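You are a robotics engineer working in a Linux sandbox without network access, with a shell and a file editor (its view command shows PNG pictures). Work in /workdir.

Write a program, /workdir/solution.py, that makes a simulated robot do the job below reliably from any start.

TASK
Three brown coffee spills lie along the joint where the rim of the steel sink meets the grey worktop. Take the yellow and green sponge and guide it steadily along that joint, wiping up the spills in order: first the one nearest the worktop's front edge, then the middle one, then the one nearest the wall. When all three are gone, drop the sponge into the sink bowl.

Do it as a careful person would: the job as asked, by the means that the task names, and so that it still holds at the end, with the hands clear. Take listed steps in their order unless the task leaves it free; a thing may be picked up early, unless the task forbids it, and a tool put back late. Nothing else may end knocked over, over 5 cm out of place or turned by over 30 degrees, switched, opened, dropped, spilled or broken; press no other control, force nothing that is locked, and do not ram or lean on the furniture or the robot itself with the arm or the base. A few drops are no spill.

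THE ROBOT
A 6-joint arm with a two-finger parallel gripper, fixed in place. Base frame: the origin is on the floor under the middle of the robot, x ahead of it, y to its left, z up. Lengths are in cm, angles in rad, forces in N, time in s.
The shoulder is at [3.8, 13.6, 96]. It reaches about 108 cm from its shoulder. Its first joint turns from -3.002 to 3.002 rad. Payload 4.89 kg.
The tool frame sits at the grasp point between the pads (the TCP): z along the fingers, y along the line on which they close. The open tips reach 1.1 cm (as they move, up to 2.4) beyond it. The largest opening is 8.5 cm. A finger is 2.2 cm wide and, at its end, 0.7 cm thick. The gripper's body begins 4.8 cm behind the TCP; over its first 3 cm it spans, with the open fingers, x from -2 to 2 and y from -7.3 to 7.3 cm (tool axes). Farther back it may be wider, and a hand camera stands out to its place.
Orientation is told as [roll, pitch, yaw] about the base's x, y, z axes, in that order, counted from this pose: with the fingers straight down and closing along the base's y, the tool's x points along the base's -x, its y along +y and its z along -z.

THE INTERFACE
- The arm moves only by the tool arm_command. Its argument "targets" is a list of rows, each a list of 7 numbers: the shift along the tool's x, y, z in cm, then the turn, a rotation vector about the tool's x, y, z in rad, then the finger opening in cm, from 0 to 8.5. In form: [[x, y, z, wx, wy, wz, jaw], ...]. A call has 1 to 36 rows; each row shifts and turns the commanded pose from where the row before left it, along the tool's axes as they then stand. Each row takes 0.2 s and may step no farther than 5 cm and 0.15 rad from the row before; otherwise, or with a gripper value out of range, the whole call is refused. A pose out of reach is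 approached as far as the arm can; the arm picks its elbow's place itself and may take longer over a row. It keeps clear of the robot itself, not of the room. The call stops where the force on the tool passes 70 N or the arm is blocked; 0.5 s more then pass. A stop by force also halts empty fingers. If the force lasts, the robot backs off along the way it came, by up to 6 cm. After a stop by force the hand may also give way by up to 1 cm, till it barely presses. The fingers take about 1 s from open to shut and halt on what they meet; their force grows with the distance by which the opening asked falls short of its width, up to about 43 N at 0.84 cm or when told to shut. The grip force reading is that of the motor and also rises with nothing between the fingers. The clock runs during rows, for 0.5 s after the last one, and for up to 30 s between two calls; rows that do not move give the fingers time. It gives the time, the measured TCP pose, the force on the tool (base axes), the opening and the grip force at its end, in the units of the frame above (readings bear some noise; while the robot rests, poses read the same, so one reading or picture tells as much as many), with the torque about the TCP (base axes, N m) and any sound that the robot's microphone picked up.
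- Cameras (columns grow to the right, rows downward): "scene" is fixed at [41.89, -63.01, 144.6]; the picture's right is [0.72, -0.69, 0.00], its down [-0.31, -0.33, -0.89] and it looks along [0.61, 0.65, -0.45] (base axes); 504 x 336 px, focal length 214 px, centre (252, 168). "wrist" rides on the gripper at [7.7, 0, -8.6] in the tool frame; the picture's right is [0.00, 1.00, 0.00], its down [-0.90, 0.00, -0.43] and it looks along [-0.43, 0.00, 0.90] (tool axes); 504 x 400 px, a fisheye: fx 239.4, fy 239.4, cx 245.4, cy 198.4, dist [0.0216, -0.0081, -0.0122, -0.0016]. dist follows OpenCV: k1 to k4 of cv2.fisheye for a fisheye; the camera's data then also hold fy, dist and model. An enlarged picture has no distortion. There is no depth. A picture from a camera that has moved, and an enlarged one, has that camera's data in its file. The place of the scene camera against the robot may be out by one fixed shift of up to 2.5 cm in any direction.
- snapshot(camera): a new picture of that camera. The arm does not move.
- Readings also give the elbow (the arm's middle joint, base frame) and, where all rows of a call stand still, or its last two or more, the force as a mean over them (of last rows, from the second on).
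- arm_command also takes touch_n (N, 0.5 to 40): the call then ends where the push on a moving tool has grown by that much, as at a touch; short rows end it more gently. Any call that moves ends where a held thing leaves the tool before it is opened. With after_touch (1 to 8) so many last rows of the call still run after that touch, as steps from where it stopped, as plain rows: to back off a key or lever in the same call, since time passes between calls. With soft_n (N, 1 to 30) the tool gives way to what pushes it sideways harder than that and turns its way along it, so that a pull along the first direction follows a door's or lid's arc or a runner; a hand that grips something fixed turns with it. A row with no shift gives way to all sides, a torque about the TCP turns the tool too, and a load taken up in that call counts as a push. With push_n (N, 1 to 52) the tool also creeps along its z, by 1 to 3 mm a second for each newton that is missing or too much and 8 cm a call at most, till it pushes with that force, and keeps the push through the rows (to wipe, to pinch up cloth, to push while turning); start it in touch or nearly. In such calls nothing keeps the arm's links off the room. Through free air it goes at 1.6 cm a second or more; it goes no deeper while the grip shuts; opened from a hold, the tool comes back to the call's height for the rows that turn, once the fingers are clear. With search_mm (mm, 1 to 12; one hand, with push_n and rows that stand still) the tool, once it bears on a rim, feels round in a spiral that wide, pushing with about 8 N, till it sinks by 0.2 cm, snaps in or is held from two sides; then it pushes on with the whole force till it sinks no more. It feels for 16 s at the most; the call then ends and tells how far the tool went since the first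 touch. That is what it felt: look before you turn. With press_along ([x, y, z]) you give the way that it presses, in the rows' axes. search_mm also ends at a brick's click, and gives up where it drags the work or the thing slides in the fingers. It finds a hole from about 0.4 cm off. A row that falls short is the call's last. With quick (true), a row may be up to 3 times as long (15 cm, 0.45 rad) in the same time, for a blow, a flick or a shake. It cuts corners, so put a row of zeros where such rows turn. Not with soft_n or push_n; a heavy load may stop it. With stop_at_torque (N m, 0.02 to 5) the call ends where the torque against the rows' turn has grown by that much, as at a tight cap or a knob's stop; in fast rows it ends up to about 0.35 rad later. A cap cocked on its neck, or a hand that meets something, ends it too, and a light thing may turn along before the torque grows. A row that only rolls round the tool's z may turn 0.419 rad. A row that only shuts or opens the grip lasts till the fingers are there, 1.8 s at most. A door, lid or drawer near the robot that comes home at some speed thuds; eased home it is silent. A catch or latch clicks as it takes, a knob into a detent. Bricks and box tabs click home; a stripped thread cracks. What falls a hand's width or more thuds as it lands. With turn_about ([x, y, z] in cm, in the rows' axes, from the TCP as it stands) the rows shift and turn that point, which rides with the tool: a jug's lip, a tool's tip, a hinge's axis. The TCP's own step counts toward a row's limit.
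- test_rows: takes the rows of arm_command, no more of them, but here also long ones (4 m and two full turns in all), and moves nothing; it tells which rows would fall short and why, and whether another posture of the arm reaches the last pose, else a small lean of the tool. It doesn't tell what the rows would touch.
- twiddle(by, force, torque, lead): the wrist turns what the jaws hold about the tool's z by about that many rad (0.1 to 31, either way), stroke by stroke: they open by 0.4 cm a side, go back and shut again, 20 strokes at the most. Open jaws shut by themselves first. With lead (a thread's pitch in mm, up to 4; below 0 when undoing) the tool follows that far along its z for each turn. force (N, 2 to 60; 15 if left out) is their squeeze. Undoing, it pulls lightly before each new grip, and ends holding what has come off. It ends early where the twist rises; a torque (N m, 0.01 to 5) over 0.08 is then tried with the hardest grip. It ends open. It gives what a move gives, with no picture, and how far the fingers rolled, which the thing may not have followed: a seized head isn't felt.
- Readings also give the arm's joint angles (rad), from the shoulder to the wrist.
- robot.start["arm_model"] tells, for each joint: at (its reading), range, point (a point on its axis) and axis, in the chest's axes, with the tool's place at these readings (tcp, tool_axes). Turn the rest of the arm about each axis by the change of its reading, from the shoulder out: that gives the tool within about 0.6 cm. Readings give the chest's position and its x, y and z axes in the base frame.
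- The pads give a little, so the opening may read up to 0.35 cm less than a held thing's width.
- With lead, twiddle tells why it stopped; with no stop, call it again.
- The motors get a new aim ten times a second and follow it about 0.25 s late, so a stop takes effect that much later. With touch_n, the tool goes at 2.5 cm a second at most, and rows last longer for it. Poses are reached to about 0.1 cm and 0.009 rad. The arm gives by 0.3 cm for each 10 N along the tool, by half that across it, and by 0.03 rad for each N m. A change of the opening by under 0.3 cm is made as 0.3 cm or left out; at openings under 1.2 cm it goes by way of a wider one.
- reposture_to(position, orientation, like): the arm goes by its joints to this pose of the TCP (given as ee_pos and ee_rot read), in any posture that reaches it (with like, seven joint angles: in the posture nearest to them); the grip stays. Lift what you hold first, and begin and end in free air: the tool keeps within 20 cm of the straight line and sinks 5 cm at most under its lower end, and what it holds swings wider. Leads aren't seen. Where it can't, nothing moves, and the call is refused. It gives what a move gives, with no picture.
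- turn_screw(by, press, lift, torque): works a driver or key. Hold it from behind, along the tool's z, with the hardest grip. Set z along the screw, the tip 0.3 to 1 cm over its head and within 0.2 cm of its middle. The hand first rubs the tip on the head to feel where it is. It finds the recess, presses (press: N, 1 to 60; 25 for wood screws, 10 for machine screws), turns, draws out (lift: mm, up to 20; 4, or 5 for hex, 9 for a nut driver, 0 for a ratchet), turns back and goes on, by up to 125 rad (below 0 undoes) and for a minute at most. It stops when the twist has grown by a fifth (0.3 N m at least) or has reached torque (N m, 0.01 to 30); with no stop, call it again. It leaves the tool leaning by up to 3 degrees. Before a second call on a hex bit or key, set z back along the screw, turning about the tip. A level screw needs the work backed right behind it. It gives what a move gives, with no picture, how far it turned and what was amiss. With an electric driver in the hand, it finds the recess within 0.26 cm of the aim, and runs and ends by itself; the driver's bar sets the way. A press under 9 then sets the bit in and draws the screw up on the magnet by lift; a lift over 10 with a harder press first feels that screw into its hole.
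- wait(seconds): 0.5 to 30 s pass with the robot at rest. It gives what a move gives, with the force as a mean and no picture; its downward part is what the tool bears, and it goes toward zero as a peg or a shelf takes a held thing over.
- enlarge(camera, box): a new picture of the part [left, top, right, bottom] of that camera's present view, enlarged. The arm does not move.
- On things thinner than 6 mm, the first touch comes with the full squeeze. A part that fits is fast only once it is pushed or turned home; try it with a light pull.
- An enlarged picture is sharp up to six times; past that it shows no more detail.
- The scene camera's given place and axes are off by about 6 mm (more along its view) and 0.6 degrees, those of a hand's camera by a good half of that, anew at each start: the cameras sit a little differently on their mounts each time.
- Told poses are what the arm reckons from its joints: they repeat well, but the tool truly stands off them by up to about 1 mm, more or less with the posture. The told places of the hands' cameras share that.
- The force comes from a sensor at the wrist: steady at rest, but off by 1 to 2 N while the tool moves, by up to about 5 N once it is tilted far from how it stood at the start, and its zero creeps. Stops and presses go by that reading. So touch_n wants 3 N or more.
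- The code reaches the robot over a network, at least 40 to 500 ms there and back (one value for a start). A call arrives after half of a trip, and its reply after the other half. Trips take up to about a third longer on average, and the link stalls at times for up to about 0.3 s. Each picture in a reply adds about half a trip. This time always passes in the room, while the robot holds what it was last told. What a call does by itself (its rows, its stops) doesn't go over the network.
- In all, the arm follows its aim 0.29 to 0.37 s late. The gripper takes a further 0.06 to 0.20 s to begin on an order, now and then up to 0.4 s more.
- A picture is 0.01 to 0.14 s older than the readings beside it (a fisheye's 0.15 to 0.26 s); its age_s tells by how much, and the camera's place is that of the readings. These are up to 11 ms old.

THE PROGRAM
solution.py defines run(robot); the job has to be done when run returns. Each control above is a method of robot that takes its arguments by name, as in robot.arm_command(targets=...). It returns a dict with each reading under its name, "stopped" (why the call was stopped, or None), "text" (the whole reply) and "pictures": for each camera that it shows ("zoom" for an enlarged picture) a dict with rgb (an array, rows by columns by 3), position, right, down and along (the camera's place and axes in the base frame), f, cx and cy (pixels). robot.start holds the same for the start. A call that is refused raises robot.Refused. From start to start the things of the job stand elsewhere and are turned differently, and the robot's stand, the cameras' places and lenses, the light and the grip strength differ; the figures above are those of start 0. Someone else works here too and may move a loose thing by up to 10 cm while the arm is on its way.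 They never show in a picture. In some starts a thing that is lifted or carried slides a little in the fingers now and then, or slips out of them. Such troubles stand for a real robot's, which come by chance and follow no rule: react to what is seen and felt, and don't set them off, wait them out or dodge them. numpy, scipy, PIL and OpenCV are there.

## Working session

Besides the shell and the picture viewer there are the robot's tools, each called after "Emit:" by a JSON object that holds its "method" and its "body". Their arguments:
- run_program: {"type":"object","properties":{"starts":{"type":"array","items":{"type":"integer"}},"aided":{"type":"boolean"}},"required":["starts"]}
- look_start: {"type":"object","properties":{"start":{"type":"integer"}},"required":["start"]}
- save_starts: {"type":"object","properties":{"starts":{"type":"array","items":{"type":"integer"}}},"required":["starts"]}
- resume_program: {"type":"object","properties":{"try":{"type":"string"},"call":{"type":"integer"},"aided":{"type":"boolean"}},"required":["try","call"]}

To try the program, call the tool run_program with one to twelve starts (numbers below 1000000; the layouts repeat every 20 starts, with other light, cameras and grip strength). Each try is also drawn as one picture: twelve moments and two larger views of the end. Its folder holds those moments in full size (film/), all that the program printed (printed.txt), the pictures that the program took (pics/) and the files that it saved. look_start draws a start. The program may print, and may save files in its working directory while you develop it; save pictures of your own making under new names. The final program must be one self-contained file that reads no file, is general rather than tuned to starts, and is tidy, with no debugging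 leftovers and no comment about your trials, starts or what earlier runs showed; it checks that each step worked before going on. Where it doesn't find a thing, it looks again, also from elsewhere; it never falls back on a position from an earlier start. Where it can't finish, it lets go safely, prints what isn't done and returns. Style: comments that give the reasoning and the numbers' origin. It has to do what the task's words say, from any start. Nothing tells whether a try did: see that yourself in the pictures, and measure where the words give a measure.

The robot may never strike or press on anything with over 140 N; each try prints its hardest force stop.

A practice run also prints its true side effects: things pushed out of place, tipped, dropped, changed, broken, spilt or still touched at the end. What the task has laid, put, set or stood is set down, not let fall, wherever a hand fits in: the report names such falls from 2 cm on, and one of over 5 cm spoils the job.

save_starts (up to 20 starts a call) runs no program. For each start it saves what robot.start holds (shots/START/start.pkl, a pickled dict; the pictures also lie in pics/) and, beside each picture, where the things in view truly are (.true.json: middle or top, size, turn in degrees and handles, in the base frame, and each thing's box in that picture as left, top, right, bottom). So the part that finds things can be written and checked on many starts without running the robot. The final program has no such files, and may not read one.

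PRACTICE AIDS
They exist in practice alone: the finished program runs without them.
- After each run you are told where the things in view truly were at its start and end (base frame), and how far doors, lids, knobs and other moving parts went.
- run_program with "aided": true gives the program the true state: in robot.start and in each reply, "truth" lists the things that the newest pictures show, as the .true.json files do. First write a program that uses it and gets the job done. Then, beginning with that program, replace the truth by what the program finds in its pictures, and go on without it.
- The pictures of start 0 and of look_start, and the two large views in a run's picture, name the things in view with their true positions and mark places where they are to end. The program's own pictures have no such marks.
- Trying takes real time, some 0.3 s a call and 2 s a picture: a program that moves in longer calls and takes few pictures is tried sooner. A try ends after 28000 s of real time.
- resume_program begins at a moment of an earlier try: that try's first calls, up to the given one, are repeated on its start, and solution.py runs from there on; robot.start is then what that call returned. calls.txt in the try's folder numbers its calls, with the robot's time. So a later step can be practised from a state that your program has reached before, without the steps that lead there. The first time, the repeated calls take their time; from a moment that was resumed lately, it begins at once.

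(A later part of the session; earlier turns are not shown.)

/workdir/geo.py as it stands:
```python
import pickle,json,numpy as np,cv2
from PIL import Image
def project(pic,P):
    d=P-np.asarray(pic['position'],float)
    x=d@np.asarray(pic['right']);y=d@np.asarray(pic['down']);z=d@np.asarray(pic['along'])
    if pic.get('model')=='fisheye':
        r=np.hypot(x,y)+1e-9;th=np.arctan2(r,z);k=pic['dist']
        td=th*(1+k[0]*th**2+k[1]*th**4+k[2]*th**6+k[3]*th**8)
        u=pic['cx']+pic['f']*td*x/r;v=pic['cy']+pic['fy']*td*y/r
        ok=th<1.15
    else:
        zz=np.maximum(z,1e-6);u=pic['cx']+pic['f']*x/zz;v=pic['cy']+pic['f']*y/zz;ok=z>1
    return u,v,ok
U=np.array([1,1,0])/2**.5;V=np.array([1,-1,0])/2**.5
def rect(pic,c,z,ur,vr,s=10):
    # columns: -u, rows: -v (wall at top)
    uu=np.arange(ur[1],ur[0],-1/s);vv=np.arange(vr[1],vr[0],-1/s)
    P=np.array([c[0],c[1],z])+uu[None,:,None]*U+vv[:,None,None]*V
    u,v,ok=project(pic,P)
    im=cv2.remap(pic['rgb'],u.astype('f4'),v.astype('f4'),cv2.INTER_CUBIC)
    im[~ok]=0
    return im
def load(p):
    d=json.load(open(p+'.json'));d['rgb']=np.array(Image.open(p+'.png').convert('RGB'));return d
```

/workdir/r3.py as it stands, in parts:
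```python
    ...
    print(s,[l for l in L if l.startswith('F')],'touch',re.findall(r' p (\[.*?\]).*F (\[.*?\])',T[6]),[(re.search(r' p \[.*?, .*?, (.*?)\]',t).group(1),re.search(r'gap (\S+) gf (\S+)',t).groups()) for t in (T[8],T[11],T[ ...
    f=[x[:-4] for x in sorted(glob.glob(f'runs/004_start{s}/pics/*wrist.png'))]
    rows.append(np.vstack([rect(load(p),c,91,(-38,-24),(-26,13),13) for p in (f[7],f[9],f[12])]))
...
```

View /workdir/pics/r2.png

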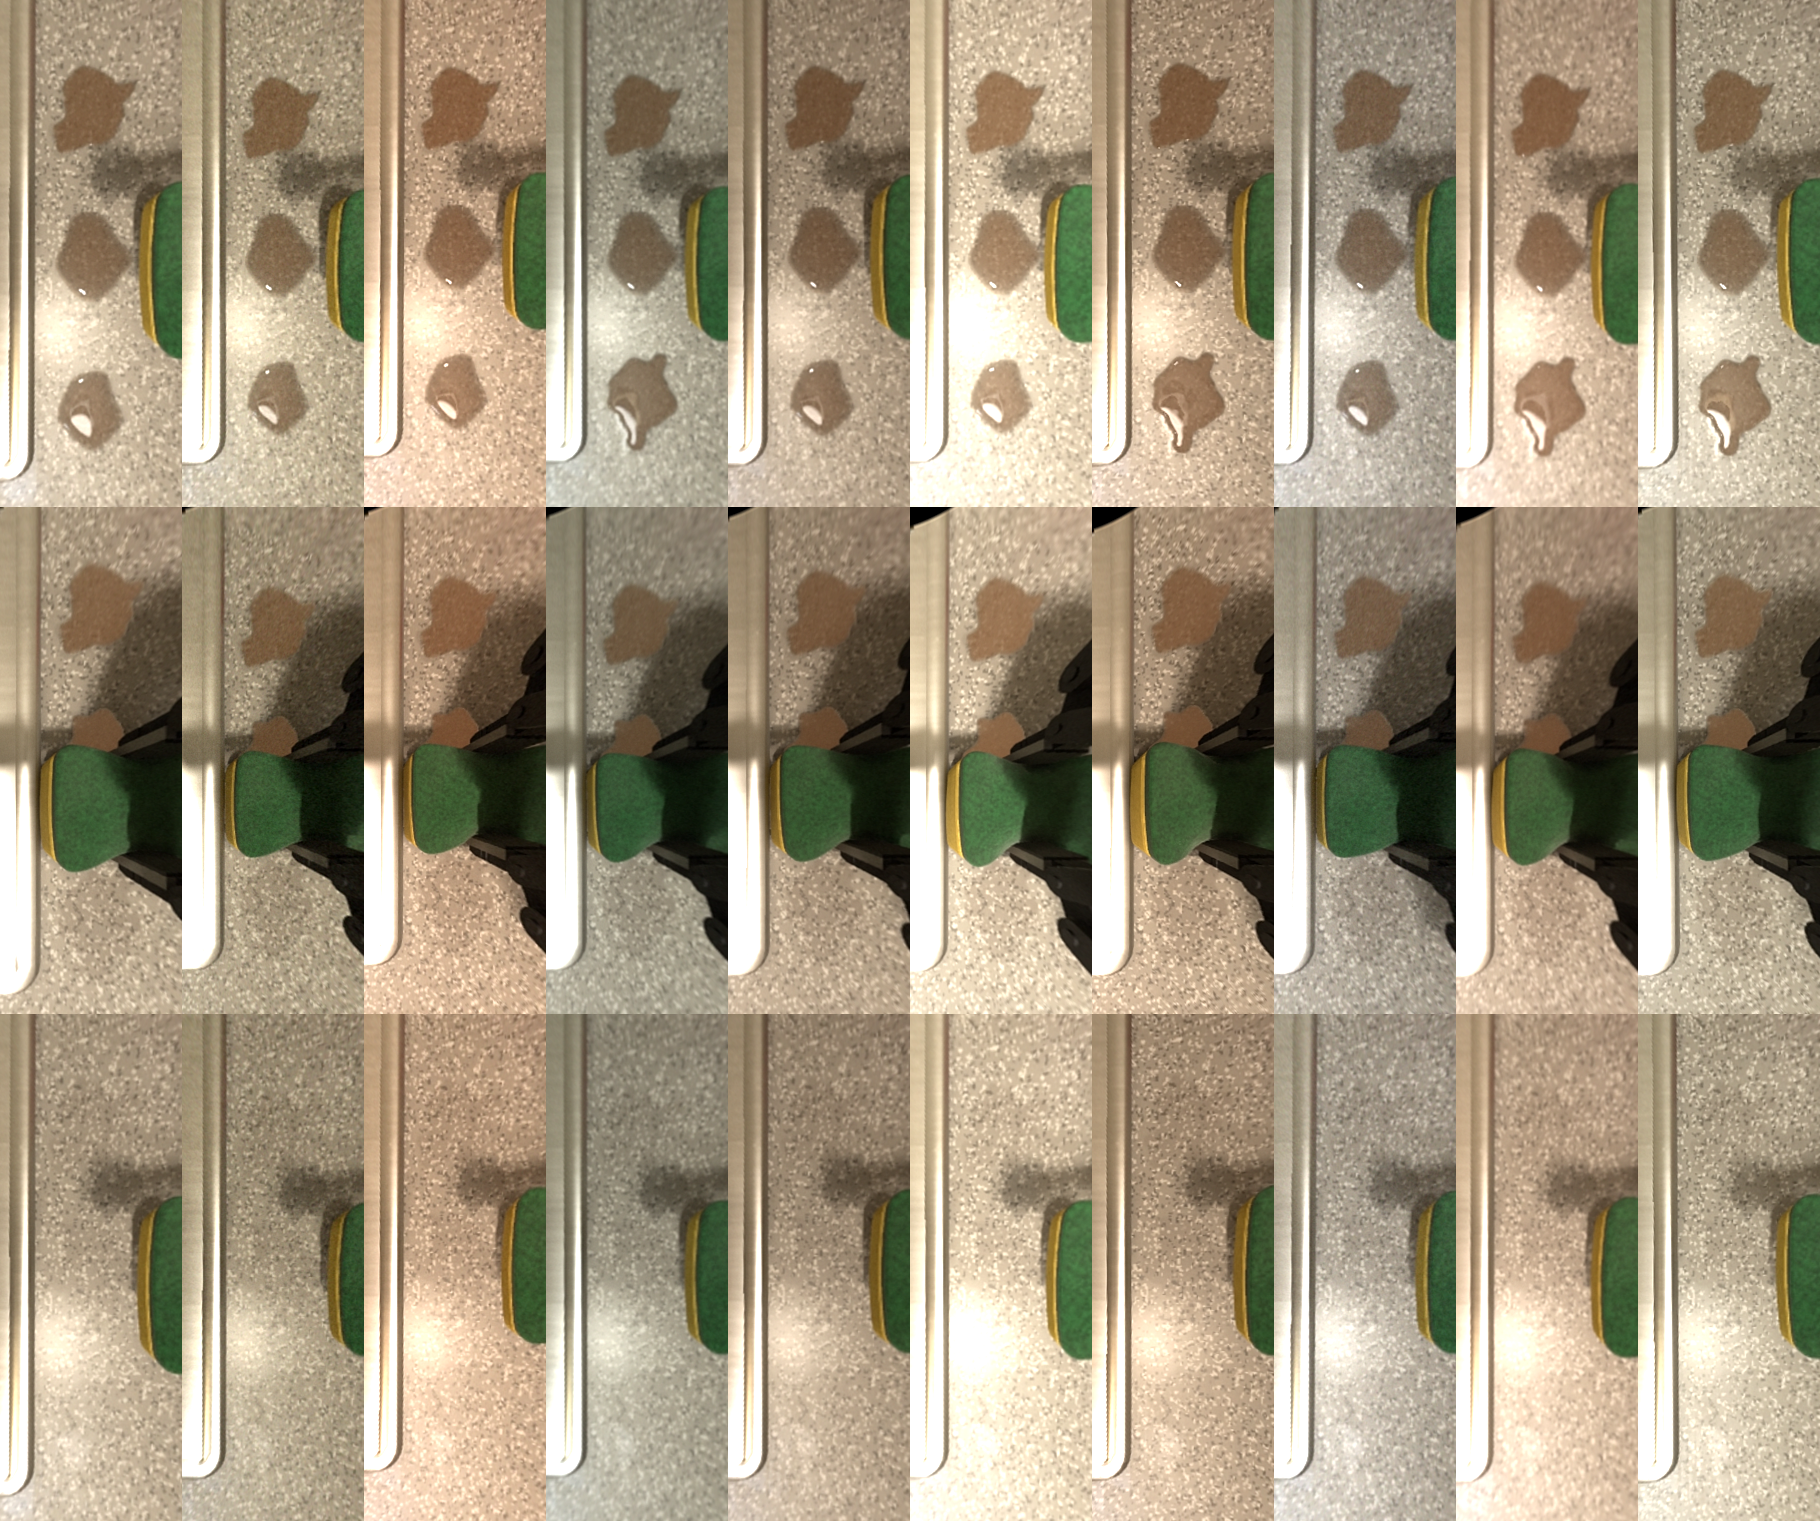

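View /workdir/pics/a.png

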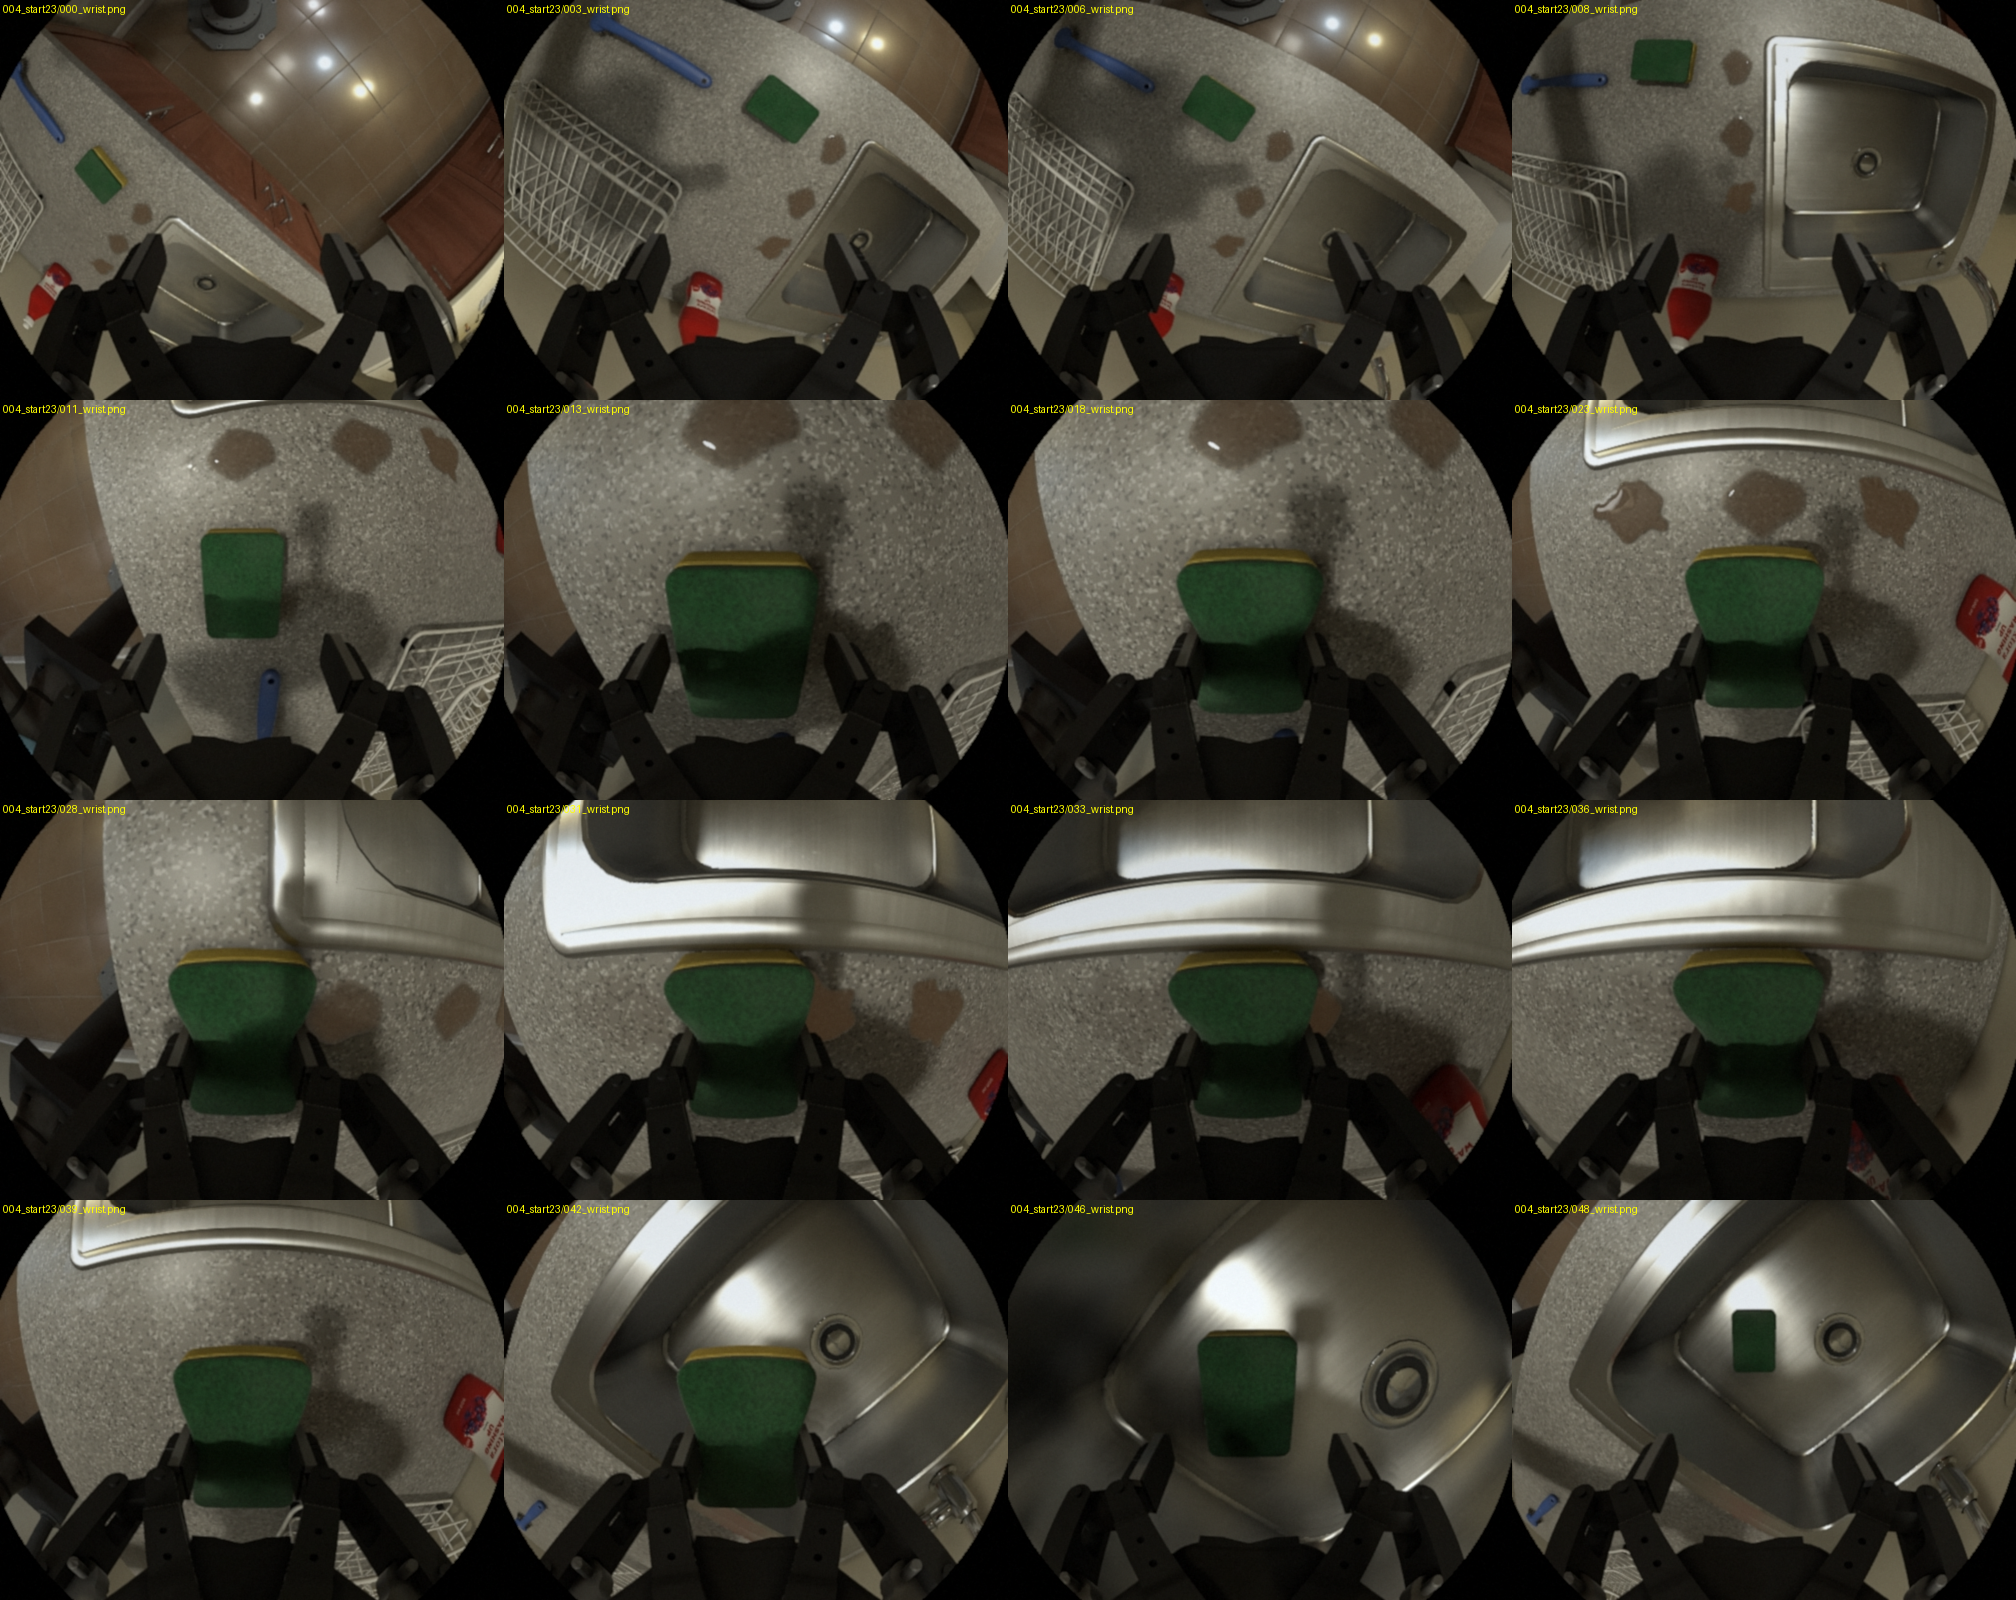

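```bash
cd /workdir; cat > r4.py <<'E'
from geo import *
import glob,re
rows=[]
for s in [20,22,23,25,27,28]:
    L=open(f'runs/004_start{s}/log.txt').read().split('\n')
    c=eval(re.findall(r'\[.*?\]',L[0])[0])
    f=[x[:-4] for x in sorted(glob.glob(f'runs/004_start{s}/pics/*wrist.png'))]
    r=[]
    for p in (f[1],f[3],f[7],f[9],f[12]):
        im=rect(load(p),c,91,(-44,-20),(-34,18),5).astype('f4')
        b=cv2.GaussianBlur(im,(0,0),1.5)+6
        lg=np.log(b)
        for ft,g in ((lg[...,0]-lg[...,1],900),(lg[...,0]-lg[...,2],500)):
            ft=ft-np.median(ft)
            r.append(np.repeat(np.clip(80+ft*g,0,255)[...,None],3,2))
        r.insert(-2,np.clip(im*1.3,0,255))
    rows.append(np.hstack(r))
Image.fromarray(np.vstack(rows).astype('u1')).save('pics/r2.png')
E
python r4.py
```

```text
(no output)
```

View /workdir/pics/r2.png

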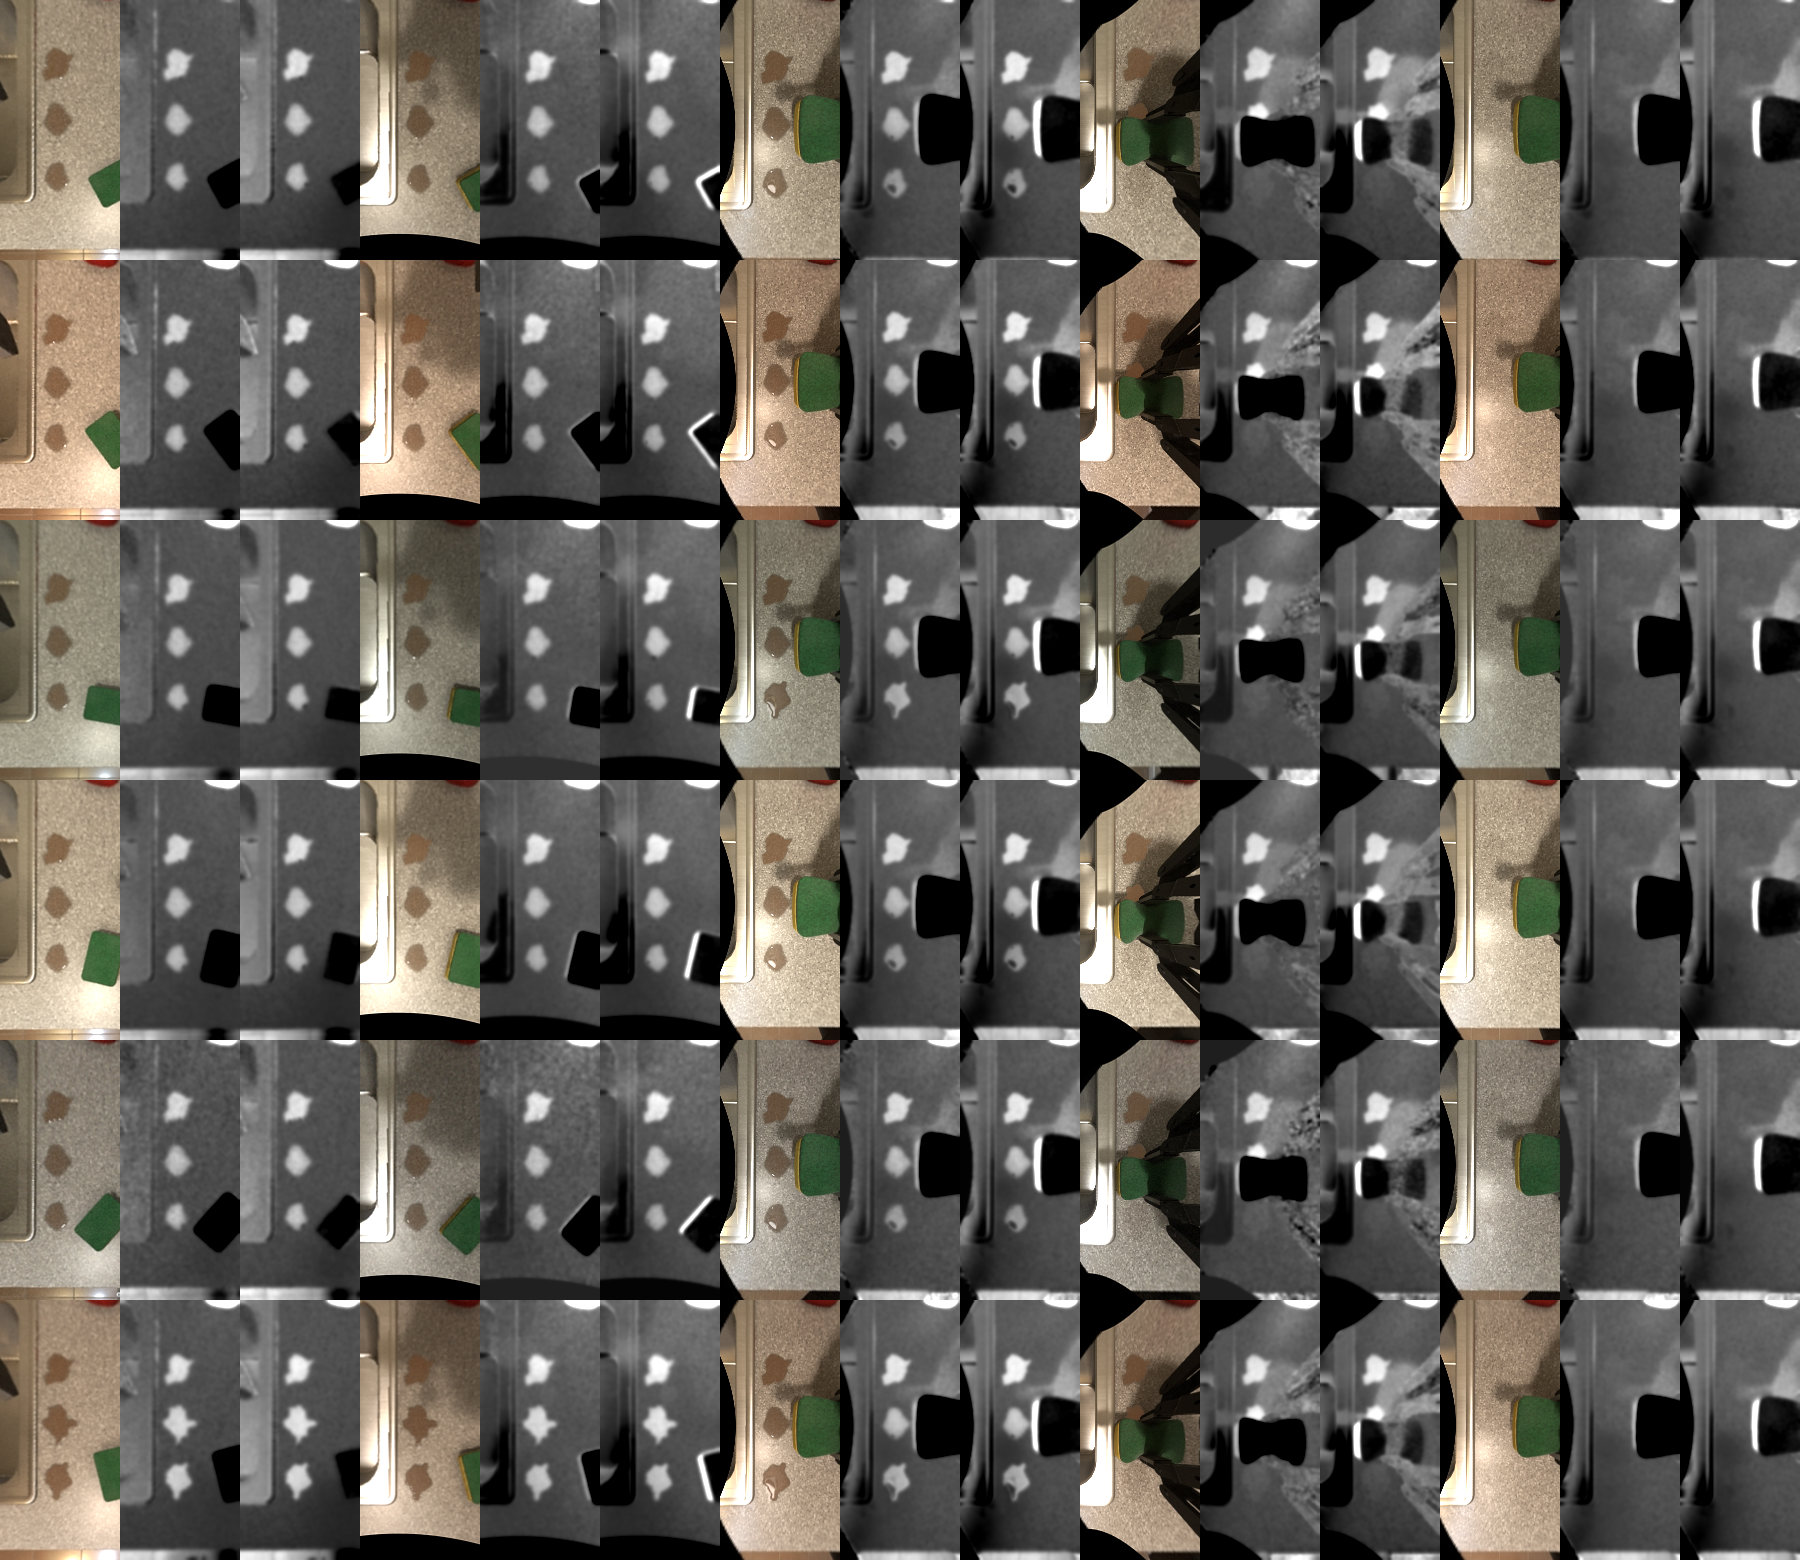

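```bash
cd /workdir; cat > r5.py <<'E'
from geo import *
import glob,re
from scipy import ndimage as nd
rows=[];ims=[]
for s in range(20,30):
    L=open(f'runs/004_start{s}/log.txt').read().split('\n')
    c=eval(re.findall(r'\[.*?\]',L[0])[0])
    f=[x[:-4] for x in sorted(glob.glob(f'runs/004_start{s}/pics/*wrist.png'))]
    r=[]
    for p in (f[2],f[3],f[7],f[9]):
        im=rect(load(p),c,91,(-36,-20),(-20,8),10).astype('f4')
        g=np.log(im.mean(2)+8)[:,::-1]
        e=nd.gaussian_filter(g,(4,1.2),order=(0,1))*10
        pr=np.median(e,0)
        cv=np.full((140,480,3),255,'u1')
        for u in range(-36,-20): cv2.line(cv,((u+36)*30,0),((u+36)*30,140),(220,220,220) if u!=-27 else (255,150,150))
        cv2.line(cv,(0,70),(480,70),(200,200,200))
        cv2.polylines(cv,[np.c_[(np.arange(len(pr))+1)*3,70-pr*40].astype('i4')],False,(0,0,0))
        r.append(cv)
    rows.append(np.hstack(r))
    if s in (20,23,25,27):
        ims.append(np.vstack([rect(load(p),c,91,(-40,30),(-36,32),6) for p in (f[2],f[3])]))
Image.fromarray(np.vstack(rows)).save('pics/r2.png')
Image.fromarray(np.hstack(ims)).save('pics/a.png')
E
python r5.py
```

```text
(no output)
```

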